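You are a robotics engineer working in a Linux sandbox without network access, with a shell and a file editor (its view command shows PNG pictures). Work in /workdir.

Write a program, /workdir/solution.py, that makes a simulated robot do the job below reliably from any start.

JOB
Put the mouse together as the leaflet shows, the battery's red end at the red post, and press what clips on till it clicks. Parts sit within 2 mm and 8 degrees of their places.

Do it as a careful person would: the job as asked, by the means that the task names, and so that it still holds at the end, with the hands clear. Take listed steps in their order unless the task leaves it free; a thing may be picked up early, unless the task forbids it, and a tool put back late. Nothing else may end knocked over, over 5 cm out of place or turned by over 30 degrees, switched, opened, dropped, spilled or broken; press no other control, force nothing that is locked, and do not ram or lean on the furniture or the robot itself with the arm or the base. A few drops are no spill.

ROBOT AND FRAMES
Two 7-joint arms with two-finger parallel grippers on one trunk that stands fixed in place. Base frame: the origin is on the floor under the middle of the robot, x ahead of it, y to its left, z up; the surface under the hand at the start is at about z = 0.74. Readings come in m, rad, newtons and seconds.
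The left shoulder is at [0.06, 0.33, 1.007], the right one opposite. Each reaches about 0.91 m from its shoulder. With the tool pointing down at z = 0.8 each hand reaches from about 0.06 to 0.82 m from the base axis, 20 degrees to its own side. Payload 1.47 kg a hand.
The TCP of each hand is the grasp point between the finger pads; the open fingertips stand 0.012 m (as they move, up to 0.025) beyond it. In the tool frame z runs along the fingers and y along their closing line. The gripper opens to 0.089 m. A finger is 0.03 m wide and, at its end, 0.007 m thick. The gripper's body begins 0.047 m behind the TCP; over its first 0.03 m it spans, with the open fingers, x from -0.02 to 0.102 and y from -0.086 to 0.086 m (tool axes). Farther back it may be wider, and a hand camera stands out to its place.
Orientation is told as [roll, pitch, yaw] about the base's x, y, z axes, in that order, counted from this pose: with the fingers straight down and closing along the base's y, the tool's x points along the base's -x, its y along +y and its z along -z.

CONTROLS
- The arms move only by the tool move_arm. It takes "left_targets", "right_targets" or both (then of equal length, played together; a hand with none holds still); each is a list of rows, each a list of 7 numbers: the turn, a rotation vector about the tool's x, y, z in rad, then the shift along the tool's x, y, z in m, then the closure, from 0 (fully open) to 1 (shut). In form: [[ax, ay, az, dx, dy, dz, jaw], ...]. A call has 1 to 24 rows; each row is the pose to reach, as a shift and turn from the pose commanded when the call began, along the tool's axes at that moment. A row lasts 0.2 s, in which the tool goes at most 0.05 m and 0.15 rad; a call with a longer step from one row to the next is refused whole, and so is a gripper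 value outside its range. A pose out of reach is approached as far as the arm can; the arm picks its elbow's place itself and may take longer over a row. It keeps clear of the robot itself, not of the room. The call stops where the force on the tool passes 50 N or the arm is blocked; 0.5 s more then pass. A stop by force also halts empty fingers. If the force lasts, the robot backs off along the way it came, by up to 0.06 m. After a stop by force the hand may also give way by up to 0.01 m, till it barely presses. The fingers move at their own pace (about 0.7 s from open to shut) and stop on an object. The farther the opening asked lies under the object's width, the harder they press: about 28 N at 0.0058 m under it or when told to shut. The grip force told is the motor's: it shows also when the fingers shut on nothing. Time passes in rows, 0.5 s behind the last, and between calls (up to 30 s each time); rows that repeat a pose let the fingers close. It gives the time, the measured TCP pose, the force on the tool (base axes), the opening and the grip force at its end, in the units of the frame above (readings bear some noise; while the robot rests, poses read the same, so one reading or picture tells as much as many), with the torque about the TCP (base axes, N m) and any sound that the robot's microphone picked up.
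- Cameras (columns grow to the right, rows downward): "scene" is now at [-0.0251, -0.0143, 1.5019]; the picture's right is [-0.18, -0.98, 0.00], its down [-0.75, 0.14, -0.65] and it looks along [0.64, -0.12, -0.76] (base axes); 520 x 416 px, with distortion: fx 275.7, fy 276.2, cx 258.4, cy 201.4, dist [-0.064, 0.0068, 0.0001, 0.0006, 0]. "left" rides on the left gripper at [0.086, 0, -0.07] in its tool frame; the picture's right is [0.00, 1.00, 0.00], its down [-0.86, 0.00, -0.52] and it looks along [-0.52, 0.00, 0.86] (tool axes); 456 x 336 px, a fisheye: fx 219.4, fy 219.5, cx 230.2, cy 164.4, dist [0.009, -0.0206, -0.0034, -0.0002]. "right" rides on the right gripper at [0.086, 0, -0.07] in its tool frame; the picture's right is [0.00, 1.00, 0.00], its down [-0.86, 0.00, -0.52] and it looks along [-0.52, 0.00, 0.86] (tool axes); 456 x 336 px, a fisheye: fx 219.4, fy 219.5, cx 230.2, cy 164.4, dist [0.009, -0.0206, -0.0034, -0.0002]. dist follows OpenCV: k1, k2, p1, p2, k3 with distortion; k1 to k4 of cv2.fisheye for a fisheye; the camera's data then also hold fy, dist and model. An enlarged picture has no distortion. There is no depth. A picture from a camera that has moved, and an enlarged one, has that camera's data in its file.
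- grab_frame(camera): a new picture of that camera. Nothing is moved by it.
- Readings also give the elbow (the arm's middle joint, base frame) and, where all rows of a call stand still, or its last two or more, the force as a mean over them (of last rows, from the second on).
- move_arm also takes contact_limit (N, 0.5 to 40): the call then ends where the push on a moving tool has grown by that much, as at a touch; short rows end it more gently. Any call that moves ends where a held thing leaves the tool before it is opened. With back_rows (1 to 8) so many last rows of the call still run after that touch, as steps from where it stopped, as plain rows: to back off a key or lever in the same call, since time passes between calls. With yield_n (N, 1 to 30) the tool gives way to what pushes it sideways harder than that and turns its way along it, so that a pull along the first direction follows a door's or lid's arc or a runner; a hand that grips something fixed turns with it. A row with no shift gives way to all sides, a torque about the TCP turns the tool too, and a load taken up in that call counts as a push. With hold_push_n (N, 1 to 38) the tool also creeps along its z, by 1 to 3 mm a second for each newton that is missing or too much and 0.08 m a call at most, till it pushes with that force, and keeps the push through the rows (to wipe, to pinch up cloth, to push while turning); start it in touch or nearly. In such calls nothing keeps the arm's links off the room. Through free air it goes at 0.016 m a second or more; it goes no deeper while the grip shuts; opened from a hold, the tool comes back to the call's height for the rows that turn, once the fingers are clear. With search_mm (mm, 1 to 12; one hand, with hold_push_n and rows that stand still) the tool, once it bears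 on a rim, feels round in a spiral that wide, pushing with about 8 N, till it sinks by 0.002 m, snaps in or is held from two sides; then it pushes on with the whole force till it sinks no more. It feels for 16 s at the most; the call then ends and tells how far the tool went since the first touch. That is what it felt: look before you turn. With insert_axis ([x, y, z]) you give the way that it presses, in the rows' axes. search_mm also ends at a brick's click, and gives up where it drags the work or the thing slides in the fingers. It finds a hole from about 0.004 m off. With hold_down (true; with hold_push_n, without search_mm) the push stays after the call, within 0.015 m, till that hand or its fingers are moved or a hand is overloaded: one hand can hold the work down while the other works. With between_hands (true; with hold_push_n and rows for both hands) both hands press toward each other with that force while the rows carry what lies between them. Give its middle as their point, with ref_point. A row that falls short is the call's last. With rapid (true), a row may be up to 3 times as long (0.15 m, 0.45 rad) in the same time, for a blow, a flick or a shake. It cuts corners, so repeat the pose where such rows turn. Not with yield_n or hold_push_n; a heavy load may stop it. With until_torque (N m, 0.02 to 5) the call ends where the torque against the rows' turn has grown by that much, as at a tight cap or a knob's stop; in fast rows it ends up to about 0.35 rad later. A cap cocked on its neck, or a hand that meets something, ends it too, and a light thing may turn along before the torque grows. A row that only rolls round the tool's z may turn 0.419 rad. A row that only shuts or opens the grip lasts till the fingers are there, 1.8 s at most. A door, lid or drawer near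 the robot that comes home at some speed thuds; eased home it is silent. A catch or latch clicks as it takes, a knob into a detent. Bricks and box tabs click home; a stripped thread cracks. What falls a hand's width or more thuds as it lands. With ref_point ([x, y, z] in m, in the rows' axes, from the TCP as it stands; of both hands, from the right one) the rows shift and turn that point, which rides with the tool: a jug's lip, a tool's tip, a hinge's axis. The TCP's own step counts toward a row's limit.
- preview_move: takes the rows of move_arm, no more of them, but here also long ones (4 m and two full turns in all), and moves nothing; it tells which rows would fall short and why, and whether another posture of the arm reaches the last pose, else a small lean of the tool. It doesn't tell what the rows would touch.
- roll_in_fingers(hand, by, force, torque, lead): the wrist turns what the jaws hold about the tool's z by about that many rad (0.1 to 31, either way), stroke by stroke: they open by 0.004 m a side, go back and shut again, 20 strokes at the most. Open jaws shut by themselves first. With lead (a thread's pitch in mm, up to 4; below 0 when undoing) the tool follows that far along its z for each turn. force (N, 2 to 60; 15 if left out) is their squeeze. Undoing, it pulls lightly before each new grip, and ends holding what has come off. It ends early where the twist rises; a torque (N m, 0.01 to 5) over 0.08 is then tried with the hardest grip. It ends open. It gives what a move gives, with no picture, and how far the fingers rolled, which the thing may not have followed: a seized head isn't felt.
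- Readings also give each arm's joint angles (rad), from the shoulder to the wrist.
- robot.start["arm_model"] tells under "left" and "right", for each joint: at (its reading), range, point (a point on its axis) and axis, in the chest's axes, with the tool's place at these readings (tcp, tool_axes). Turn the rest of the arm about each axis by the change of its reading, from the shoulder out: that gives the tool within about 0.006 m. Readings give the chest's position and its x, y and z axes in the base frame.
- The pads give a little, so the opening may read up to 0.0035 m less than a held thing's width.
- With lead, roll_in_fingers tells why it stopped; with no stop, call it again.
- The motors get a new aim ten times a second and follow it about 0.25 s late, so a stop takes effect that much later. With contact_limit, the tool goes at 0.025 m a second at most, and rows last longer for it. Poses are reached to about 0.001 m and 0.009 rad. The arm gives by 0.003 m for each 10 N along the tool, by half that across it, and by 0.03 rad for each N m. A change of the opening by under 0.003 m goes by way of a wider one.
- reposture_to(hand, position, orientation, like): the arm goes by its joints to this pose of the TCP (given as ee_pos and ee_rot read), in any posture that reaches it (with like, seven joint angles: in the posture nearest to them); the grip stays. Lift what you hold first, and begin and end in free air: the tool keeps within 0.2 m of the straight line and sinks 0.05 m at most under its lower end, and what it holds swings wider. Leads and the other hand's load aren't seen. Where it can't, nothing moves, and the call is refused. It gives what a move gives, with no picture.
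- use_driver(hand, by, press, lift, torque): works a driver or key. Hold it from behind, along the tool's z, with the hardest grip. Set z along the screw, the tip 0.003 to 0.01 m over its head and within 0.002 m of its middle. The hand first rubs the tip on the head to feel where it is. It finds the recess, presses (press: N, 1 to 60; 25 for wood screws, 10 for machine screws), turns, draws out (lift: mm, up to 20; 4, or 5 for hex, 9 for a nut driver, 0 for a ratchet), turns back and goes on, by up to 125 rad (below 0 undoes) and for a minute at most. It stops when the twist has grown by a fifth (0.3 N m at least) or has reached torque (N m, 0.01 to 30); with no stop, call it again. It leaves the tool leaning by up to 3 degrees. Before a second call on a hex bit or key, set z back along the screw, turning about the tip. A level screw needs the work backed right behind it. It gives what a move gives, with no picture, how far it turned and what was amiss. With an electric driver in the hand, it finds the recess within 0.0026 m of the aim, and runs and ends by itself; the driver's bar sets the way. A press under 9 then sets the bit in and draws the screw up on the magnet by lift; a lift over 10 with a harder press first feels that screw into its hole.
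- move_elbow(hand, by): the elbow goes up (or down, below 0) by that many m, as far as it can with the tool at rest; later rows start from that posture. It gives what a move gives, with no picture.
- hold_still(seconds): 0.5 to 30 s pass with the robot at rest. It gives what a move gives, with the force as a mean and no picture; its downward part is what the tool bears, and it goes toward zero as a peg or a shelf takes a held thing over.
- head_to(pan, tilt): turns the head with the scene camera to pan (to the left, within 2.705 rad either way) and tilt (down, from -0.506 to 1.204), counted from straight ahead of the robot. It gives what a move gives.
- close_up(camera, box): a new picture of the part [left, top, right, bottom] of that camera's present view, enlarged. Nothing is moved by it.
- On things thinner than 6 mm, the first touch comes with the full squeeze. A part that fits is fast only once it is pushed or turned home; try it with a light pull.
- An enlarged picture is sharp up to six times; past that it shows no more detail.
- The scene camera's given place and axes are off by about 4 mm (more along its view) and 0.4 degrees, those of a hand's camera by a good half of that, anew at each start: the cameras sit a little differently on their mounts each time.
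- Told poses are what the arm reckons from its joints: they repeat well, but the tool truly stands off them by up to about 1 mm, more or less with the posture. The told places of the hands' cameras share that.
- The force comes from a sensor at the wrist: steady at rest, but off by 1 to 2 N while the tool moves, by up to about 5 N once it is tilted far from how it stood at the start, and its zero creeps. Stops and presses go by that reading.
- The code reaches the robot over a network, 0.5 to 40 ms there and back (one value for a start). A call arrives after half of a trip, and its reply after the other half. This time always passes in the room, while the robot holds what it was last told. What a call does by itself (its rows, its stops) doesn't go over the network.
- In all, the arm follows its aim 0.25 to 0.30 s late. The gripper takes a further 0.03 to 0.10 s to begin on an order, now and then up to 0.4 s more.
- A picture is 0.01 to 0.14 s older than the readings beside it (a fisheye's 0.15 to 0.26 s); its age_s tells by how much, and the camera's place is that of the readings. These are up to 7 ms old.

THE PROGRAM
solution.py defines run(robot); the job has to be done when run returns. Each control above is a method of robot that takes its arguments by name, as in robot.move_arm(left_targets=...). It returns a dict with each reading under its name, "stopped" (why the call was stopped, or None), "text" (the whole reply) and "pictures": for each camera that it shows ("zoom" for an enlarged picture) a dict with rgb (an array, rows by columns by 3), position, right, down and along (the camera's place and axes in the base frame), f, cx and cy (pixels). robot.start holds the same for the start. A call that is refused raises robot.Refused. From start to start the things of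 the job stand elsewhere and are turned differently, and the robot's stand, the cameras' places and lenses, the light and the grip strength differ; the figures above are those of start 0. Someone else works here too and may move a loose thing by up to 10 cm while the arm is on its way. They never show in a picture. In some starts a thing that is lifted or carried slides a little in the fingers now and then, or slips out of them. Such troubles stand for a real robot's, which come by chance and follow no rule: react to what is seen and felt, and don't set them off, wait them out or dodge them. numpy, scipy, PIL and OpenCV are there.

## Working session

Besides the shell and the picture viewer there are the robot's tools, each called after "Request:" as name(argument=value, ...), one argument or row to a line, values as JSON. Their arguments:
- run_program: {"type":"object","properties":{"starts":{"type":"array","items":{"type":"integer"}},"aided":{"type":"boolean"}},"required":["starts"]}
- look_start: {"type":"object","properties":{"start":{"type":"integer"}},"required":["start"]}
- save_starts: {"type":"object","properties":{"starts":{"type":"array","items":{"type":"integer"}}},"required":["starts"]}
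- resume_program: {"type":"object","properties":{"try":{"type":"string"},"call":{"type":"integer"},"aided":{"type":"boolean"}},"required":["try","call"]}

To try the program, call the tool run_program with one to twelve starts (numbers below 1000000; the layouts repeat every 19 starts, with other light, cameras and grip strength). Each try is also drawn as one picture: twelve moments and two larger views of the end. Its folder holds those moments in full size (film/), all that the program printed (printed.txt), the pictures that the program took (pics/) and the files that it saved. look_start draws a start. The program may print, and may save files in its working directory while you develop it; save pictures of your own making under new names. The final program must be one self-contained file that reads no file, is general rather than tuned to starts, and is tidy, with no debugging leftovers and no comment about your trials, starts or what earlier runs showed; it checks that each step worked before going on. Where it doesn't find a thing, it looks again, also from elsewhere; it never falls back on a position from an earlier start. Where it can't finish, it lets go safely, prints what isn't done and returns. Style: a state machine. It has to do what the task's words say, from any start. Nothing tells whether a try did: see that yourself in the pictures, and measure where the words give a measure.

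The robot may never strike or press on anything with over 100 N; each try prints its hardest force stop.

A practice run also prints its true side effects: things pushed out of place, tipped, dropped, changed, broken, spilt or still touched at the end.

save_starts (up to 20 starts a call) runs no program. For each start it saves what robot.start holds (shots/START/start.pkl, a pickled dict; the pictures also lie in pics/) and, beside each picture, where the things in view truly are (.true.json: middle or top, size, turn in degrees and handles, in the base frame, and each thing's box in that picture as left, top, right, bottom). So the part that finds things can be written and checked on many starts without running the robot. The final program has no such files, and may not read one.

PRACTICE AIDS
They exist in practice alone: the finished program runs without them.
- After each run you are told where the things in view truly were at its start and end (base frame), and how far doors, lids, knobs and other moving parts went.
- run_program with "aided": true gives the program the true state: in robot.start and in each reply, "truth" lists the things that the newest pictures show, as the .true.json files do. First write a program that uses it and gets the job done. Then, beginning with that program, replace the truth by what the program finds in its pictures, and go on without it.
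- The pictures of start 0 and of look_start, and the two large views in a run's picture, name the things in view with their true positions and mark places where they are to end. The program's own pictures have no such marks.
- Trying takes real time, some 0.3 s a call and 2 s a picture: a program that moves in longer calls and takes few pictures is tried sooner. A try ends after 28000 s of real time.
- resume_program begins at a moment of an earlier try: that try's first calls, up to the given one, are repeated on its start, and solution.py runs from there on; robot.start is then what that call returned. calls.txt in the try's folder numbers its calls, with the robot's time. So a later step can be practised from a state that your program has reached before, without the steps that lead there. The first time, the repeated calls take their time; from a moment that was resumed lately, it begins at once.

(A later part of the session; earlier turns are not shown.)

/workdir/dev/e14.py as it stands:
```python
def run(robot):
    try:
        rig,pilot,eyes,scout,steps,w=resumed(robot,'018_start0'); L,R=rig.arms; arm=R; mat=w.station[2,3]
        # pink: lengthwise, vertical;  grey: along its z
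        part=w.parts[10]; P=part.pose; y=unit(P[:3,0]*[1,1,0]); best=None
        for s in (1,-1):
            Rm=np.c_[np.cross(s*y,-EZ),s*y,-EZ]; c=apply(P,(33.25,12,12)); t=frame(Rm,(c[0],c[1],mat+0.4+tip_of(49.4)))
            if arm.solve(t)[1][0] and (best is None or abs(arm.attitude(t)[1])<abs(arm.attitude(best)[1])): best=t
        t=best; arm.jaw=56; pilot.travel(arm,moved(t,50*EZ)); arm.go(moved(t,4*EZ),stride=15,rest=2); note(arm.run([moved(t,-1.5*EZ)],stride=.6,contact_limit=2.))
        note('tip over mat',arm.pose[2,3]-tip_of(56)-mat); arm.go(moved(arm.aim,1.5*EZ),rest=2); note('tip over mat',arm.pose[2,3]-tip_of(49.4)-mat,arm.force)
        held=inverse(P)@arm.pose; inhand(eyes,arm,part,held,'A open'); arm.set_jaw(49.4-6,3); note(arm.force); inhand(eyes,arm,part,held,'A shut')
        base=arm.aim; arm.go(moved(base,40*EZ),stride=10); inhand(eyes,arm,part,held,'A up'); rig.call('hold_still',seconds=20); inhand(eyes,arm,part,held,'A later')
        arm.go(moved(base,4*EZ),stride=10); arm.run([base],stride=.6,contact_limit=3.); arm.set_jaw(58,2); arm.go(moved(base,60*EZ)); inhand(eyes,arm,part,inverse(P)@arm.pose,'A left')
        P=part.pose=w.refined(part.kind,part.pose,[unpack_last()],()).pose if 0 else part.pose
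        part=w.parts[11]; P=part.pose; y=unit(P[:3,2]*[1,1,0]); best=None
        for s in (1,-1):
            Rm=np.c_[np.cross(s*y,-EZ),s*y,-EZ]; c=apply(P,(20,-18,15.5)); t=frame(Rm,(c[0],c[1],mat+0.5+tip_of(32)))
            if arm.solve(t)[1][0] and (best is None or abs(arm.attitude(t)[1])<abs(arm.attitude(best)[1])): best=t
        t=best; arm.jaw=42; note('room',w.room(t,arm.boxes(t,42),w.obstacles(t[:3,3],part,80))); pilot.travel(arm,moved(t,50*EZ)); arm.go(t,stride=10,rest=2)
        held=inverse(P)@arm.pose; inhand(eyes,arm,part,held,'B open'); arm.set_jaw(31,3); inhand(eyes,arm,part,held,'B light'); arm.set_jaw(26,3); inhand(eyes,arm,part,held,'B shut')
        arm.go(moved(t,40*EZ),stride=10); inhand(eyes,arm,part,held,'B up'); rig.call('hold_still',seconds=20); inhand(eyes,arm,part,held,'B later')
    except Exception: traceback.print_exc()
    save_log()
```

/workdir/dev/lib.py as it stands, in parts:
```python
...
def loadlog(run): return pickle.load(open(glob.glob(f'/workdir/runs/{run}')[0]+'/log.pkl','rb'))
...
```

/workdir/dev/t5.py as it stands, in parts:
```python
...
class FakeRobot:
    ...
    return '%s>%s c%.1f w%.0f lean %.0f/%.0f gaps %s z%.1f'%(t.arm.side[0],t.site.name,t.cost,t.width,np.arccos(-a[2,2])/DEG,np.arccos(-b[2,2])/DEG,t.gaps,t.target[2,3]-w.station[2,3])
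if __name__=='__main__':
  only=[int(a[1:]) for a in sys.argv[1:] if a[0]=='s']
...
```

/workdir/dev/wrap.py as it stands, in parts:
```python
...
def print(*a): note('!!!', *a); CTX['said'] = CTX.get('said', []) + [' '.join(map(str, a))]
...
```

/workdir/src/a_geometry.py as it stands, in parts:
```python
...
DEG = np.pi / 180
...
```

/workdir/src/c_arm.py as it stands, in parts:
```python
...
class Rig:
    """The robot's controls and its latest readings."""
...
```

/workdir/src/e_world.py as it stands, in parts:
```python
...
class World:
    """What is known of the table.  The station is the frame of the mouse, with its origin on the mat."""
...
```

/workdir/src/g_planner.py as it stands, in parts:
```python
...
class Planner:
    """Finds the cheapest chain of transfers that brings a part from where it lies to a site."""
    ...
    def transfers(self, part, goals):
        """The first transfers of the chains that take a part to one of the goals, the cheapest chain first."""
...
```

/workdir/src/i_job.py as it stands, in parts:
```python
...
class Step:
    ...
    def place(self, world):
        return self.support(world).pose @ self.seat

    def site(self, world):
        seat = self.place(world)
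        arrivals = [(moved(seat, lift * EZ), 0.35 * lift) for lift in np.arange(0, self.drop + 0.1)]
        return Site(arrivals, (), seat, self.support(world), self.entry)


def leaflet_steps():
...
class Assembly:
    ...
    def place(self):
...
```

Request:
run_program(
  starts=[10,11,12,13,14,15,16,17,18],
  aided=true,
)

```text
start 10: the program ran to its end; ended at 263 s after 112 calls; force stops 0; side effects: none; picture: runs/025_start10/film.png
truly, at the start (base frame, m): blue receiver middle [0.587, 0.207, 0.759], turned -9.0 degrees; yellow lens middle [0.701, 0.266, 0.758], turned 21.0 degrees; mouse circuit board middle [0.572, 0.132, 0.767], turned -90.0 degrees; grey scroll wheel middle [0.732, -0.123, 0.764], turned -90.0 degrees; mouse battery middle [0.794, 0.15, 0.747], turned 89.0 degrees; white speed button middle [0.53, 0.132, 0.763], turned -76.0 degrees; pink button cover middle [0.577, -0.058, 0.761], turned -107.0 degrees; grey button cover middle [0.604, -0.28, 0.761], turned -109.0 degrees; pink palm shell middle [0.715, -0.255, 0.768], turned -69.0 degrees; green project board middle [0.637, 0.002, 0.753], turned -90.0 degrees; black mouse base middle [0.667, 0.002, 0.761], turned -90.0 degrees; blue t-shirt middle [0.569, 0.464, 0.773], its own corners (two of the hem, then the upper outer ends) [[0.689, 0.427, 0.746], [0.576, 0.526, 0.746], [0.557, 0.499, 0.745], [0.613, 0.389, 0.745]], the middle of its top edge [0.505, 0.487, 0.749], 20% lying open; cream basket middle [0.582, 0.47, 0.77], turned -90.0 degrees; green t-shirt middle [0.569, -0.472, 0.773], its own corners (two of the hem, then the upper outer ends) [[0.689, -0.509, 0.746], [0.576, -0.41, 0.746], [0.557, -0.437, 0.745], [0.613, -0.547, 0.745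]], the middle of its top edge [0.505, -0.449, 0.749], 20% lying open; yellow basket middle [0.582, -0.466, 0.77], turned -90.0 degrees
truly, at the end (base frame, m): yellow lens middle [0.701, 0.266, 0.758], turned 21.0 degrees; mouse circuit board middle [0.572, 0.132, 0.767], turned -90.0 degrees; mouse battery middle [0.794, 0.15, 0.747], turned 89.0 degrees; red microswitch middle [0.5, -0.105, 0.756], turned -155.0 degrees; white speed button middle [0.53, 0.132, 0.763], turned -76.0 degrees; pink button cover middle [0.577, -0.058, 0.761], turned -107.0 degrees; grey button cover middle [0.604, -0.28, 0.761], turned -109.0 degrees; pink palm shell middle [0.715, -0.255, 0.768], turned -69.0 degrees; blue t-shirt middle [0.569, 0.464, 0.773], its own corners (two of the hem, then the upper outer ends) [[0.689, 0.427, 0.746], [0.576, 0.526, 0.746], [0.557, 0.499, 0.745], [0.613, 0.389, 0.745]], the middle of its top edge [0.505, 0.487, 0.749], 20% lying open; green t-shirt middle [0.569, -0.472, 0.773], its own corners (two of the hem, then the upper outer ends) [[0.689, -0.509, 0.746], [0.576, -0.41, 0.746], [0.557, -0.437, 0.745], [0.613, -0.547, 0.745]], the middle of its top edge [0.505, -0.449, 0.749], 20% lying open; yellow basket middle [0.582, -0.466, 0.77], turned -90.0 degrees; cream basket middle [0.582, 0.47, 0.77], turned -90.0 degrees
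0

start 11: the program ran to its end; ended at 266 s after 110 calls; force stops 0; side effects: none; picture: runs/025_start11/film.png
truly, at the start (base frame, m): blue receiver middle [0.539, 0.135, 0.759], turned -138.0 degrees; brass weight middle [0.639, 0.245, 0.759], turned -41.0 degrees; brass weight middle [0.518, 0.207, 0.759], turned -141.0 degrees; yellow lens middle [0.603, 0.134, 0.758], turned 155.0 degrees; mouse circuit board middle [0.572, 0.082, 0.767], turned -90.0 degrees; grey scroll wheel middle [0.732, -0.173, 0.764], turned -90.0 degrees; mouse battery middle [0.816, 0.137, 0.747], turned -93.0 degrees; red microswitch middle [0.504, 0.044, 0.756], turned -12.0 degrees; white speed button middle [0.61, -0.058, 0.763], turned 163.0 degrees; pink button cover middle [0.597, -0.254, 0.761], turned -94.0 degrees; grey button cover middle [0.796, -0.075, 0.744], turned -110.0 degrees; pink palm shell middle [0.525, -0.093, 0.768], turned 38.0 degrees; blue t-shirt middle [0.569, 0.414, 0.773], its own corners (two of the hem, then the upper outer ends) [[0.689, 0.377, 0.746], [0.576, 0.476, 0.746], [0.557, 0.45, 0.745], [0.613, 0.339, 0.745]], the middle of its top edge [0.505, 0.438, 0.749], 20% lying open; cream basket middle [0.582, 0.42, 0.77], turned -90.0 degrees; green project board middle [0.637, -0.048, 0.753], turned -90.0 degrees; black mouse base middle [0.667, -0.048, 0.761], turned -90.0 degrees
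truly, at the end (base frame, m): blue receiver middle [0.539, 0.135, 0.759], turned -138.0 degrees; brass weight middle [0.639, 0.245, 0.759], turned -41.0 degrees; brass weight middle [0.518, 0.207, 0.759], turned -141.0 degrees; yellow lens middle [0.603, 0.134, 0.758], turned 155.0 degrees; mouse circuit board middle [0.572, 0.082, 0.767], turned -90.0 degrees; grey scroll wheel middle [0.732, -0.173, 0.764], turned -90.0 degrees; mouse battery middle [0.816, 0.137, 0.747], turned -93.0 degrees; red microswitch middle [0.504, 0.044, 0.756], turned -12.0 degrees; white speed button middle [0.61, -0.058, 0.763], turned 163.0 degrees; pink button cover middle [0.597, -0.254, 0.761], turned -94.0 degrees; grey button cover middle [0.796, -0.075, 0.744], turned -110.0 degrees; pink palm shell middle [0.525, -0.093, 0.768], turned 38.0 degrees; blue t-shirt middle [0.569, 0.414, 0.773], its own corners (two of the hem, then the upper outer ends) [[0.689, 0.377, 0.746], [0.576, 0.476, 0.746], [0.557, 0.45, 0.745], [0.613, 0.339, 0.745]], the middle of its top edge [0.505, 0.438, 0.749], 20% lying open; green t-shirt middle [0.57, -0.522, 0.773], its own corners (two of the hem, then the upper outer ends) [[0.689, -0.559, 0.746], [0.577, -0.46, 0.746], [0.557, -0.486, 0.745], [0.613, -0.597, 0.745]], the middle of its top edge [0.505, -0.498, 0.749], 20% lying open; cream basket middle [0.582, 0.42, 0.77], turned -90.0 degrees; yellow basket middle [0.582, -0.516, 0.77], turned -90.0 degrees
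0

start 12: the program ran to its end; ended at 262 s after 109 calls; force stops 0; side effects: none; picture: runs/025_start12/film.png
truly, at the start (base frame, m): brass weight middle [0.497, 0.34, 0.759], turned -132.0 degrees; brass weight middle [0.475, 0.157, 0.748], turned -139.0 degrees; yellow lens middle [0.479, -0.067, 0.747], turned 137.0 degrees; mouse circuit board middle [0.572, 0.182, 0.767], turned -90.0 degrees; mouse battery middle [0.742, 0.215, 0.758], turned 39.0 degrees; red microswitch middle [0.468, 0.029, 0.745], turned 138.0 degrees; white speed button middle [0.482, 0.073, 0.752], turned -40.0 degrees; pink button cover middle [0.617, -0.054, 0.761], turned 73.0 degrees; grey button cover middle [0.511, 0.037, 0.761], turned 89.0 degrees; pink palm shell middle [0.578, -0.18, 0.768], turned 21.0 degrees; green project board middle [0.637, 0.052, 0.753], turned -90.0 degrees; black mouse base middle [0.667, 0.052, 0.761], turned -90.0 degrees; green t-shirt middle [0.569, -0.422, 0.773], its own corners (two of the hem, then the upper outer ends) [[0.689, -0.459, 0.746], [0.576, -0.36, 0.746], [0.557, -0.387, 0.745], [0.613, -0.497, 0.745]], the middle of its top edge [0.505, -0.399, 0.749], 20% lying open; yellow basket middle [0.582, -0.416, 0.77], turned -90.0 degrees
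truly, at the end (base frame, m): brass weight middle [0.497, 0.34, 0.759], turned -132.0 degrees; brass weight middle [0.475, 0.157, 0.748], turned -139.0 degrees; yellow lens middle [0.479, -0.067, 0.747], turned 137.0 degrees; mouse circuit board middle [0.572, 0.182, 0.767], turned -90.0 degrees; mouse battery middle [0.742, 0.215, 0.758], turned 39.0 degrees; red microswitch middle [0.468, 0.029, 0.745], turned 138.0 degrees; white speed button middle [0.482, 0.073, 0.752], turned -40.0 degrees; pink button cover middle [0.617, -0.054, 0.761], turned 73.0 degrees; grey button cover middle [0.511, 0.037, 0.761], turned 89.0 degrees; pink palm shell middle [0.578, -0.18, 0.768], turned 21.0 degrees; green t-shirt middle [0.569, -0.422, 0.773], its own corners (two of the hem, then the upper outer ends) [[0.689, -0.459, 0.746], [0.576, -0.36, 0.746], [0.557, -0.387, 0.745], [0.613, -0.497, 0.745]], the middle of its top edge [0.505, -0.399, 0.749], 20% lying open; yellow basket middle [0.582, -0.416, 0.77], turned -90.0 degrees; blue t-shirt middle [0.569, 0.514, 0.773], its own corners (two of the hem, then the upper outer ends) [[0.689, 0.477, 0.746], [0.576, 0.576, 0.746], [0.557, 0.549, 0.745], [0.613, 0.439, 0.745]], the middle of its top edge [0.505, 0.537, 0.749], 20% lying open; cream basket middle [0.582, 0.52, 0.77], turned -90.0 degrees
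0

start 13: the program ran to its end; ended at 268 s after 112 calls; force stops 0; side effects: none; picture: runs/025_start13/film.png
truly, at the start (base frame, m): brass weight middle [0.467, 0.223, 0.746], turned -91.0 degrees; mouse circuit board middle [0.572, 0.082, 0.767], turned -90.0 degrees; mouse battery middle [0.811, 0.222, 0.747], turned -29.0 degrees; white speed button middle [0.703, -0.189, 0.763], turned -69.0 degrees; pink button cover middle [0.536, -0.313, 0.761], turned -95.0 degrees; grey button cover middle [0.773, -0.043, 0.757], turned -178.0 degrees; pink palm shell middle [0.524, -0.067, 0.768], turned -15.0 degrees; green project board middle [0.637, -0.048, 0.753], turned -90.0 degrees; black mouse base middle [0.667, -0.048, 0.761], turned -90.0 degrees
truly, at the end (base frame, m): brass weight middle [0.467, 0.223, 0.746], turned -91.0 degrees; mouse circuit board middle [0.572, 0.082, 0.767], turned -90.0 degrees; mouse battery middle [0.811, 0.222, 0.747], turned -29.0 degrees; red microswitch middle [0.776, 0.265, 0.745], turned -47.0 degrees; white speed button middle [0.703, -0.189, 0.763], turned -69.0 degrees; pink button cover middle [0.536, -0.313, 0.761], turned -95.0 degrees; grey button cover middle [0.773, -0.043, 0.757], turned -178.0 degrees; pink palm shell middle [0.524, -0.067, 0.768], turned -15.0 degrees; blue t-shirt middle [0.569, 0.414, 0.773], its own corners (two of the hem, then the upper outer ends) [[0.689, 0.377, 0.746], [0.576, 0.476, 0.746], [0.557, 0.45, 0.745], [0.613, 0.339, 0.745]], the middle of its top edge [0.505, 0.438, 0.749], 20% lying open; green t-shirt middle [0.57, -0.522, 0.773], its own corners (two of the hem, then the upper outer ends) [[0.689, -0.559, 0.746], [0.577, -0.46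, 0.746], [0.557, -0.486, 0.745], [0.613, -0.597, 0.745]], the middle of its top edge [0.505, -0.498, 0.749], 20% lying open; cream basket middle [0.582, 0.42, 0.77], turned -90.0 degrees; yellow basket middle [0.582, -0.516, 0.77], turned -90.0 degrees
0

start 14: the program ran to its end; ended at 259 s after 108 calls; force stops 0; side effects: none; picture: runs/025_start14/film.png
truly, at the start (base frame, m): brass weight middle [0.73, 0.223, 0.759], turned -134.0 degrees; brass weight middle [0.476, 0.172, 0.748], turned 139.0 degrees; yellow lens middle [0.752, 0.301, 0.758], turned -176.0 degrees; mouse circuit board middle [0.572, 0.132, 0.767], turned -90.0 degrees; grey scroll wheel middle [0.732, -0.123, 0.764], turned -90.0 degrees; mouse battery middle [0.803, 0.161, 0.747], turned 107.0 degrees; red microswitch middle [0.506, 0.091, 0.756], turned -68.0 degrees; white speed button middle [0.678, -0.158, 0.763], turned 25.0 degrees; pink button cover middle [0.478, -0.11, 0.756], turned -170.0 degrees; grey button cover middle [0.774, -0.252, 0.76], turned 36.0 degrees; pink palm shell middle [0.481, -0.01, 0.766], turned -2.0 degrees; blue t-shirt middle [0.569, 0.464, 0.773], its own corners (two of the hem, then the upper outer ends) [[0.689, 0.427, 0.746], [0.576, 0.526, 0.746], [0.557, 0.5, 0.745], [0.613, 0.389, 0.745]], the middle of its top edge [0.505, 0.488, 0.749], 20% lying open; cream basket middle [0.582, 0.47, 0.77], turned -90.0 degrees; green project board middle [0.637, 0.002, 0.753], turned -90.0 degrees; black mouse base middle [0.667, 0.002, 0.761], turned -90.0 degrees; green t-shirt middle [0.57, -0.472, 0.773], its own corners (two of the hem, then the upper outer ends) [[0.689, -0.509, 0.746], [0.577, -0.41, 0.746],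 [0.557, -0.436, 0.745], [0.613, -0.547, 0.745]], the middle of its top edge [0.505, -0.448, 0.749], 20% lying open
truly, at the end (base frame, m): brass weight middle [0.73, 0.223, 0.759], turned -134.0 degrees; brass weight middle [0.476, 0.172, 0.748], turned 139.0 degrees; yellow lens middle [0.752, 0.301, 0.758], turned -176.0 degrees; mouse circuit board middle [0.572, 0.132, 0.767], turned -90.0 degrees; grey scroll wheel middle [0.732, -0.123, 0.764], turned -90.0 degrees; mouse battery middle [0.803, 0.161, 0.747], turned 107.0 degrees; red microswitch middle [0.506, 0.091, 0.756], turned -68.0 degrees; white speed button middle [0.678, -0.158, 0.763], turned 25.0 degrees; pink button cover middle [0.478, -0.11, 0.756], turned -170.0 degrees; grey button cover middle [0.774, -0.252, 0.76], turned 36.0 degrees; pink palm shell middle [0.481, -0.01, 0.766], turned -2.0 degrees; green t-shirt middle [0.57, -0.472, 0.773], its own corners (two of the hem, then the upper outer ends) [[0.689, -0.509, 0.746], [0.577, -0.41, 0.746], [0.557, -0.436, 0.745], [0.613, -0.547, 0.745]], the middle of its top edge [0.505, -0.448, 0.749], 20% lying open; blue t-shirt middle [0.569, 0.464, 0.773], its own corners (two of the hem, then the upper outer ends) [[0.689, 0.427, 0.746], [0.576, 0.526, 0.746], [0.557, 0.5, 0.745], [0.613, 0.389, 0.745]], the middle of its top edge [0.505, 0.488, 0.749], 20% lying open; yellow basket middle [0.582, -0.466, 0.77], turned -90.0 degrees; cream basket middle [0.582, 0.47, 0.77], turned -90.0 degrees
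0

start 15: the program ran to its end; ended at 255 s after 109 calls; force stops 0; side effects: none; picture: runs/025_start15/film.png
truly, at the start (base frame, m): blue receiver middle [0.548, 0.164, 0.759], turned 49.0 degrees; brass weight middle [0.482, 0.197, 0.746], turned 90.0 degrees; mouse circuit board middle [0.572, 0.082, 0.767], turned -90.0 degrees; grey scroll wheel middle [0.732, -0.173, 0.764], turned -90.0 degrees; mouse battery middle [0.69, 0.147, 0.758], turned -57.0 degrees; white speed button middle [0.697, -0.151, 0.763], turned -5.0 degrees; pink button cover middle [0.572, -0.299, 0.761], turned -123.0 degrees; grey button cover middle [0.711, -0.258, 0.764], turned 18.0 degrees; pink palm shell middle [0.572, -0.024, 0.768], turned 131.0 degrees; blue t-shirt middle [0.569, 0.414, 0.773], its own corners (two of the hem, then the upper outer ends) [[0.689, 0.377, 0.746], [0.576, 0.476, 0.746], [0.557, 0.45, 0.745], [0.613, 0.339, 0.745]], the middle of its top edge [0.505, 0.438, 0.749], 20% lying open; cream basket middle [0.582, 0.42, 0.77], turned -90.0 degrees; green t-shirt middle [0.57, -0.522, 0.773], its own corners (two of the hem, then the upper outer ends) [[0.689, -0.559, 0.746], [0.577, -0.46, 0.746], [0.557, -0.486, 0.745], [0.613, -0.597, 0.745]], the middle of its top edge [0.505, -0.498, 0.749], 20% lying open; yellow basket middle [0.582, -0.516, 0.77], turned -90.0 degrees; green project board middle [0.637, -0.048, 0.753], turned -90.0 degrees; black mouse base middle [0.667, -0.048, 0.761], turned -90.0 degrees
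truly, at the end (base frame, m): blue receiver middle [0.548, 0.164, 0.759], turned 49.0 degrees; brass weight middle [0.482, 0.197, 0.746], turned 90.0 degrees; mouse circuit board middle [0.572, 0.082, 0.767], turned -90.0 degrees; grey scroll wheel middle [0.732, -0.173, 0.764], turned -90.0 degrees; mouse battery middle [0.69, 0.147, 0.758], turned -57.0 degrees; white speed button middle [0.697, -0.151, 0.763], turned -5.0 degrees; pink button cover middle [0.572, -0.299, 0.761], turned -123.0 degrees; grey button cover middle [0.711, -0.258, 0.764], turned 18.0 degrees; pink palm shell middle [0.572, -0.024, 0.768], turned 131.0 degrees; blue t-shirt middle [0.569, 0.414, 0.773], its own corners (two of the hem, then the upper outer ends) [[0.689, 0.377, 0.746], [0.576, 0.476, 0.746], [0.557, 0.45, 0.745], [0.613, 0.339, 0.745]], the middle of its top edge [0.505, 0.438, 0.749], 20% lying open; green t-shirt middle [0.57, -0.522, 0.773], its own corners (two of the hem, then the upper outer ends) [[0.689, -0.559, 0.746], [0.577, -0.46, 0.746], [0.557, -0.486, 0.745], [0.613, -0.597, 0.745]], the middle of its top edge [0.505, -0.498, 0.749], 20% lying open; cream basket middle [0.582, 0.42, 0.77], turned -90.0 degrees; yellow basket middle [0.582, -0.516, 0.77], turned -90.0 degrees
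0

start 16: the program ran to its end; ended at 257 s after 109 calls; force stops 0; side effects: none; picture: runs/025_start16/film.png
truly, at the start (base frame, m): blue receiver middle [0.523, -0.15, 0.759], turned 107.0 degrees; brass weight middle [0.622, -0.126, 0.759], turned -90.0 degrees; brass weight middle [0.523, 0.167, 0.759], turned -138.0 degrees; yellow lens middle [0.633, -0.212, 0.758], turned 97.0 degrees; mouse circuit board middle [0.572, 0.082, 0.767], turned -90.0 degrees; mouse battery middle [0.703, 0.225, 0.758], turned 14.0 degrees; white speed button middle [0.478, 0.093, 0.746], turned 102.0 degrees; pink button cover middle [0.548, 0.006, 0.761], turned 99.0 degrees; grey button cover middle [0.807, -0.002, 0.75], turned -64.0 degrees; pink palm shell middle [0.705, -0.292, 0.768], turned 91.0 degrees; green project board middle [0.637, -0.048, 0.753], turned -90.0 degrees; black mouse base middle [0.667, -0.048, 0.761], turned -90.0 degrees; blue t-shirt middle [0.569, 0.414, 0.773], its own corners (two of the hem, then the upper outer ends) [[0.689, 0.377, 0.746], [0.576, 0.476, 0.746], [0.557, 0.45, 0.745], [0.613, 0.339, 0.745]], the middle of its top edge [0.505, 0.438, 0.749], 20% lying open; green t-shirt middle [0.57, -0.522, 0.773], its own corners (two of the hem, then the upper outer ends) [[0.689, -0.559, 0.746], [0.577, -0.46, 0.746], [0.557, -0.486, 0.745], [0.613, -0.597, 0.745]], the middle of its top edge [0.505, -0.498, 0.749], 20% lying open; cream basket middle [0.582, 0.42, 0.77], turned -90.0 degrees; yellow basket middle [0.582, -0.516, 0.77], turned -90.0 degrees
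truly, at the end (base frame, m): blue receiver middle [0.523, -0.15, 0.759], turned 107.0 degrees; brass weight middle [0.622, -0.126, 0.759], turned -90.0 degrees; brass weight middle [0.523, 0.167, 0.759], turned -138.0 degrees; yellow lens middle [0.633, -0.212, 0.758], turned 97.0 degrees; mouse circuit board middle [0.572, 0.082, 0.767], turned -90.0 degrees; mouse battery middle [0.703, 0.225, 0.758], turned 14.0 degrees; red microswitch middle [0.473, -0.037, 0.745], turned -40.0 degrees; white speed button middle [0.478, 0.093, 0.746], turned 102.0 degrees; pink button cover middle [0.548, 0.006, 0.761], turned 99.0 degrees; grey button cover middle [0.807, -0.002, 0.75], turned -64.0 degrees; pink palm shell middle [0.705, -0.292, 0.768], turned 91.0 degrees; blue t-shirt middle [0.569, 0.414, 0.773], its own corners (two of the hem, then the upper outer ends) [[0.689, 0.377, 0.746], [0.576, 0.476, 0.746], [0.557, 0.45, 0.745], [0.613, 0.339, 0.745]], the middle of its top edge [0.505, 0.438, 0.749], 20% lying open; green t-shirt middle [0.57, -0.522, 0.773], its own corners (two of the hem, then the upper outer ends) [[0.689, -0.559, 0.746], [0.577, -0.46, 0.746], [0.557, -0.486, 0.745], [0.613, -0.597, 0.745]], the middle of its top edge [0.505, -0.498, 0.749], 20% lying open; cream basket middle [0.582, 0.42, 0.77], turned -90.0 degrees; yellow basket middle [0.582, -0.516, 0.77], turned -90.0 degrees
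0

start 17: the program ran to its end; ended at 258 s after 111 calls; force stops 0; side effects: none; picture: runs/025_start17/film.png
truly, at the start (base frame, m): blue receiver middle [0.537, 0.078, 0.759], turned -105.0 degrees; brass weight middle [0.64, 0.272, 0.759], turned -173.0 degrees; brass weight middle [0.507, 0.126, 0.759], turned 119.0 degrees; mouse circuit board middle [0.572, 0.132, 0.767], turned -90.0 degrees; mouse battery middle [0.754, 0.254, 0.758], turned -50.0 degrees; white speed button middle [0.769, -0.285, 0.763], turned 27.0 degrees; pink button cover middle [0.623, -0.263, 0.761], turned 170.0 degrees; grey button cover middle [0.526, -0.053, 0.761], turned 96.0 degrees; pink palm shell middle [0.666, -0.124, 0.768], turned -105.0 degrees; green project board middle [0.637, 0.002, 0.753], turned -90.0 degrees; green t-shirt middle [0.57, -0.472, 0.773], its own corners (two of the hem, then the upper outer ends) [[0.689, -0.509, 0.746], [0.577, -0.41, 0.746], [0.557, -0.436, 0.745], [0.613, -0.547, 0.745]], the middle of its top edge [0.505, -0.448, 0.749], 20% lying open; black mouse base middle [0.667, 0.002, 0.761], turned -90.0 degrees; yellow basket middle [0.582, -0.466, 0.77], turned -90.0 degrees; blue t-shirt middle [0.569, 0.464, 0.773], its own corners (two of the hem, then the upper outer ends) [[0.689, 0.427, 0.746], [0.576, 0.526, 0.746], [0.557, 0.5, 0.745], [0.613, 0.389, 0.745]], the middle of its top edge [0.505, 0.488, 0.749], 20% lying open; cream basket middle [0.582, 0.47, 0.77], turned -90.0 degrees
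truly, at the end (base frame, m): blue receiver middle [0.537, 0.078, 0.759], turned -105.0 degrees; brass weight middle [0.64, 0.272, 0.759], turned -173.0 degrees; brass weight middle [0.507, 0.126, 0.759], turned 119.0 degrees; mouse circuit board middle [0.572, 0.132, 0.767], turned -90.0 degrees; mouse battery middle [0.754, 0.254, 0.758], turned -50.0 degrees; white speed button middle [0.769, -0.285, 0.763], turned 27.0 degrees; pink button cover middle [0.623, -0.263, 0.761], turned 170.0 degrees; grey button cover middle [0.526, -0.053, 0.761], turned 96.0 degrees; pink palm shell middle [0.666, -0.124, 0.768], turned -105.0 degrees; blue t-shirt middle [0.569, 0.464, 0.773], its own corners (two of the hem, then the upper outer ends) [[0.689, 0.427, 0.746], [0.576, 0.526, 0.746], [0.557, 0.5, 0.745], [0.613, 0.389, 0.745]], the middle of its top edge [0.505, 0.488, 0.749], 20% lying open; green t-shirt middle [0.57, -0.472, 0.773], its own corners (two of the hem, then the upper outer ends) [[0.689, -0.509, 0.746], [0.577, -0.41, 0.746], [0.557, -0.436, 0.745], [0.613, -0.547, 0.745]], the middle of its top edge [0.505, -0.448, 0.749], 20% lying open; yellow basket middle [0.582, -0.466, 0.77], turned -90.0 degrees; cream basket middle [0.582, 0.47, 0.77], turned -90.0 degrees
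0

start 18: the program ran to its end; ended at 274 s after 112 calls; force stops 0; side effects: none; picture: runs/025_start18/film.png
truly, at the start (base frame, m): blue receiver middle [0.562, -0.094, 0.759], turned -86.0 degrees; brass weight middle [0.659, -0.133, 0.759], turned 107.0 degrees; yellow lens middle [0.67, -0.205, 0.758], turned -33.0 degrees; mouse circuit board middle [0.572, 0.082, 0.767], turned -90.0 degrees; mouse battery middle [0.667, 0.201, 0.758], turned -54.0 degrees; white speed button middle [0.803, 0.036, 0.747], turned 92.0 degrees; pink button cover middle [0.695, 0.047, 0.761], turned -46.0 degrees; grey button cover middle [0.546, -0.254, 0.761], turned 129.0 degrees; pink palm shell middle [0.491, -0.151, 0.764], turned -68.0 degrees; green project board middle [0.637, -0.048, 0.753], turned -90.0 degrees; black mouse base middle [0.667, -0.048, 0.761], turned -90.0 degrees; blue t-shirt middle [0.569, 0.414, 0.773], its own corners (two of the hem, then the upper outer ends) [[0.689, 0.377, 0.746], [0.576, 0.476, 0.746], [0.557, 0.45, 0.745], [0.613, 0.339, 0.745]], the middle of its top edge [0.505, 0.438, 0.749], 20% lying open; cream basket middle [0.582, 0.42, 0.77], turned -90.0 degrees; green t-shirt middle [0.57, -0.522, 0.773], its own corners (two of the hem, then the upper outer ends) [[0.689, -0.559, 0.746], [0.577, -0.46, 0.746], [0.557, -0.486, 0.745], [0.613, -0.597, 0.745]], the middle of its top edge [0.505, -0.498, 0.749], 20% lying open
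truly, at the end (base frame, m): blue receiver middle [0.562, -0.094, 0.759], turned -86.0 degrees; brass weight middle [0.659, -0.133, 0.759], turned 107.0 degrees; yellow lens middle [0.67, -0.205, 0.758], turned -33.0 degrees; mouse circuit board middle [0.572, 0.082, 0.767], turned -90.0 degrees; mouse battery middle [0.667, 0.201, 0.758], turned -54.0 degrees; red microswitch middle [0.724, 0.247, 0.756], turned -19.0 degrees; white speed button middle [0.803, 0.036, 0.747], turned 92.0 degrees; pink button cover middle [0.695, 0.047, 0.761], turned -46.0 degrees; grey button cover middle [0.546, -0.254, 0.761], turned 129.0 degrees; pink palm shell middle [0.491, -0.151, 0.764], turned -68.0 degrees; blue t-shirt middle [0.569, 0.414, 0.773], its own corners (two of the hem, then the upper outer ends) [[0.689, 0.377, 0.746], [0.576, 0.476, 0.746], [0.557, 0.45, 0.745], [0.613, 0.339, 0.745]], the middle of its top edge [0.505, 0.438, 0.749], 20% lying open; cream basket middle [0.582, 0.42, 0.77], turned -90.0 degrees; green t-shirt middle [0.57, -0.522, 0.773], its own corners (two of the hem, then the upper outer ends) [[0.689, -0.559, 0.746], [0.577, -0.46, 0.746], [0.557, -0.486, 0.745], [0.613, -0.597, 0.745]], the middle of its top edge [0.505, -0.498, 0.749], 20% lying open; yellow basket middle [0.582, -0.516, 0.77], turned -90.0 degrees
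0
```

```bash
cd /workdir; for s in 10 11 12 13 14 15 16 17 18; do echo -n "$s: "; grep -E "NOT|UNSEEN|FAIL|3:|snapshot|!!!" runs/025_start$s/notes.txt | cut -c8-130 | tr '\n' ';'; echo; done
cat > dev/t7.py <<'E'
# offline planner check on located poses:  t7.py STARTS(comma) [steps]
exec(open('/workdir/dev/t5.py').read().split("if __name__")[0])
def say(t,w,goal):
    a,b=t.source@t.held,t.target@t.held; d=-t.target[2,:3]
    return '%s>%s c%.0f w%.0f %.0f/%.0f g%s,%s^%.0f'%(t.arm.side[0],'S' if t.site is goal else ('rim' if t.site.support else 'mat')+('' if d[2]<-.99 else str(np.round(d,1)).replace(' ','')),t.cost,t.width,np.arccos(min(1,-a[2,2]))/DEG,np.arccos(min(1,-b[2,2]))/DEG,*t.gaps,t.target[2,3]-t.site.rest[2,3])
def runof(s): return '018_start0' if s==0 else '02%d_start%d'%(4 if s<10 else 5,s)
def load(s):
    S=loadlog(runof(s))[-1]['world']; w=World(S['station'],S['leaflet']); steps=leaflet_steps(); w.parts=[x.part for x in steps]
    for p,(_,q) in zip(w.parts,S['parts']): p.pose=q
    return w,steps,Planner(w,Rig(FakeRobot(s)).arms)
def upto(s,k):
    w,steps,pl=load(s)
    for step in steps[:k]: step.part.pose=step.place(w); step.part.seated=True
    return w,steps[k],pl
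if __name__=='__main__':
  only=[int(a) for a in sys.argv[2:]]
  for s in map(int,sys.argv[1].split(',')):
    w,steps,pl=load(s)
    for i,step in enumerate(steps):
        t0=time.time(); out=[]; goal=step.site(w)
        for n in range(5 if not only or i in only else 0):
            ts=pl.transfers(step.part,[goal])
            if not ts: out.append('NO PLAN'); break
            out.append(say(ts[0],w,goal)); step.part.pose=ts[0].site.rest
            if ts[0].site is goal: break
        step.part.pose=goal.rest; step.part.seated=True
        if out: print(s,i,step.part.kind.name[:6].ljust(6),'%.0fs'%(time.time()-t0),' | '.join(out),flush=True)
E
export OMP_NUM_THREADS=1 OPENBLAS_NUM_THREADS=1; (python dev/t7.py 1,2,3,4,5,6,7,8,9 > /tmp/p1.txt 2>&1 &) ; timeout 570 python dev/t7.py 10,11,12,13,14,15,16,17,18 > /tmp/p2.txt 2>&1; wc -l /tmp/p?.txt
```

```text
10:   located grey cover {2: 1.2, 3: 1.1} [247.46 -65.08 -12.91] e[-81.1  -4.  -18.8] gap -0.23;snapshot 112;
11: snapshot 110;
12: snapshot 109;
13: snapshot 112;
14: snapshot 108;
15: snapshot 109;
16: snapshot 109;
17: snapshot 111;
18: snapshot 112;
  76 /tmp/p1.txt
 117 /tmp/p2.txt
 193 total
```

```bash
cd /workdir; sleep 100; wc -l /tmp/p?.txt; cat /tmp/p1.txt /tmp/p2.txt | awk '{c=0; for(i=1;i<=NF;i++) if($i ~ /^c[0-9]+$/ && c==0) c=substr($i,2)+0; if ($0 ~ /NO PLAN|Error|Trace/ || ($2<10 && c>=13) || ($2==12 && c>9) || $2==10 || $2==11) print}' | cut -c1-210
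```

```text
  115 /tmp/p1.txt
  117 /tmp/p2.txt
  232 total
1 10 pink c 12s l>rim[-0.1-0.4-0.9] c22 w50 1/54 g1.4,2.0^0 | r>S c10 w53 17/10 g1.4,1.0^2
1 11 grey c 0s NO PLAN
2 3 weight 9s l>rim c13 w12 50/40 g3.0,3.0^0 | r>S c4 w12 0/0 g3.0,2.0^0
2 10 pink c 13s r>rim[-0.1-0.4-0.9] c21 w50 9/64 g2.0,1.4^1 | r>S c9 w53 27/0 g2.0,1.4^5
2 11 grey c 14s r>rim[-0.10.4-0.9] c21 w50 61/9 g3.0,0.7^0 | r>S c9 w53 37/10 g2.0,1.0^2
3 3 weight 9s NO PLAN
3 10 pink c 13s l>rim[-0.1-0.4-0.9] c20 w50 1/54 g3.0,2.0^0 | l>S c9 w53 37/10 g2.0,1.0^2
3 11 grey c 25s r>mat[-0.11.-0.2] c28 w50 39/39 g3.0,3.0^0 | r>rim[-0.10.4-0.9] c20 w50 9/64 g3.0,1.4^1 | r>S c9 w53 27/0 g2.0,1.4^5
4 10 pink c 19s r>mat[-0.1-1.-0.2] c27 w50 19/19 g3.0,3.0^0 | l>rim[-0.1-0.4-0.9] c20 w50 9/64 g3.0,2.0^0 | l>S c10 w53 37/10 g2.0,1.0^2
4 11 grey c 22s l>mat[-0.11.-0.2] c28 w50 21/21 g3.0,3.0^0 | r>rim[-0.10.4-0.9] c20 w50 9/64 g3.0,2.0^0 | l>S c10 w53 27/0 g2.0,1.4^5
5 10 pink c 13s r>rim[-0.1-0.4-0.9] c20 w50 1/54 g3.0,2.0^0 | r>S c10 w53 37/10 g2.0,1.0^2
5 11 grey c 12s r>rim[-0.10.4-0.9] c23 w50 9/64 g3.0,1.4^1 | r>S c11 w53 17/10 g2.0,1.0^5
5 12 palm s 0s NO PLAN
6 10 pink c 22s r>mat[-0.1-1.-0.2] c27 w50 10/19 g3.0,3.0^0 | l>rim[-0.1-0.4-0.9] c20 w50 1/54 g3.0,2.0^0 | l>S c9 w53 37/10 g2.0,1.0^2
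6 11 grey c 13s r>rim[-0.10.4-0.9] c21 w50 7/64 g2.0,1.4^1 | r>S c9 w53 27/0 g2.0,1.4^5
7 7 micros 4s NO PLAN
7 10 pink c 12s r>rim[-0.1-0.4-0.9] c21 w50 9/64 g3.0,1.4^1 | r>S c10 w53 27/0 g2.0,1.4^5
7 11 grey c 0s NO PLAN
8 4 lens   6s NO PLAN
8 10 pink c 22s r>mat[0.-0.70.7] c30 w53 31/29 g3.0,3.0^29 | r>rim[-0.1-0.4-0.9] c19 w50 9/64 g3.0,2.0^0 | r>S c10 w53 27/0 g2.0,1.4^5
8 11 grey c 13s r>rim[-0.10.4-0.9] c21 w50 53/7 g3.0,1.0^0 | r>S c9 w53 27/0 g2.0,1.4^5
9 10 pink c 0s NO PLAN
10 10 pink c 11s r>rim[-0.1-0.4-0.9] c21 w50 9/64 g3.0,1.4^1 | r>S c10 w53 37/10 g2.0,1.0^2
10 11 grey c 0s NO PLAN
11 1 batter 0s NO PLAN
11 10 pink c 13s l>rim[-0.1-0.4-0.9] c22 w50 61/9 g3.0,0.7^0 | l>S c10 w53 37/10 g2.0,1.0^2
11 11 grey c 0s NO PLAN
12 10 pink c 12s r>rim[-0.1-0.4-0.9] c20 w50 1/54 g3.0,2.0^0 | l>S c9 w53 37/10 g2.0,1.0^2
12 11 grey c 12s l>rim[-0.10.4-0.9] c21 w50 9/64 g3.0,1.4^1 | r>S c9 w53 27/0 g2.0,1.4^5
13 3 weight 3s r>mat c13 w12 60/30 g3.0,3.0^0 | r>S c4 w12 0/0 g3.0,2.0^0
13 10 pink c 0s NO PLAN
13 11 grey c 0s NO PLAN
14 10 pink c 0s NO PLAN
14 11 grey c 14s r>rim[-0.10.4-0.9] c21 w50 45/37 g2.0,2.0^0 | r>S c9 w53 27/0 g2.0,1.4^5
15 3 weight 3s r>mat c13 w12 60/30 g3.0,3.0^0 | r>S c4 w12 0/0 g3.0,2.0^0
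15 10 pink c 13s r>rim[-0.1-0.4-0.9] c23 w50 51/7 g3.0,0.7^2 | r>S c10 w53 37/10 g2.0,1.0^2
15 11 grey c 2s r>S c11 w53 40/0 g3.0,1.4^5
16 10 pink c 12s r>rim[-0.1-0.4-0.9] c20 w50 9/64 g3.0,2.0^0 | r>S c10 w53 37/10 g2.0,1.0^2
16 11 grey c 0s NO PLAN
17 10 pink c 12s r>rim[-0.1-0.4-0.9] c22 w50 51/7 g3.0,0.7^2 | l>S c9 w53 37/10 g2.0,1.0^2
17 11 grey c 12s l>rim[-0.10.4-0.9] c21 w50 9/64 g3.0,1.4^1 | l>S c10 w53 27/0 g2.0,1.4^5
18 9 speed  3s NO PLAN
18 10 pink c 13s l>rim[-0.1-0.4-0.9] c22 w50 1/54 g3.0,1.4^0 | l>S c10 w53 37/10 g2.0,1.0^2
18 11 grey c 13s r>rim[-0.10.4-0.9] c22 w50 1/54 g1.0,1.4^0 | r>S c9 w53 27/0 g2.0,1.4^5
```

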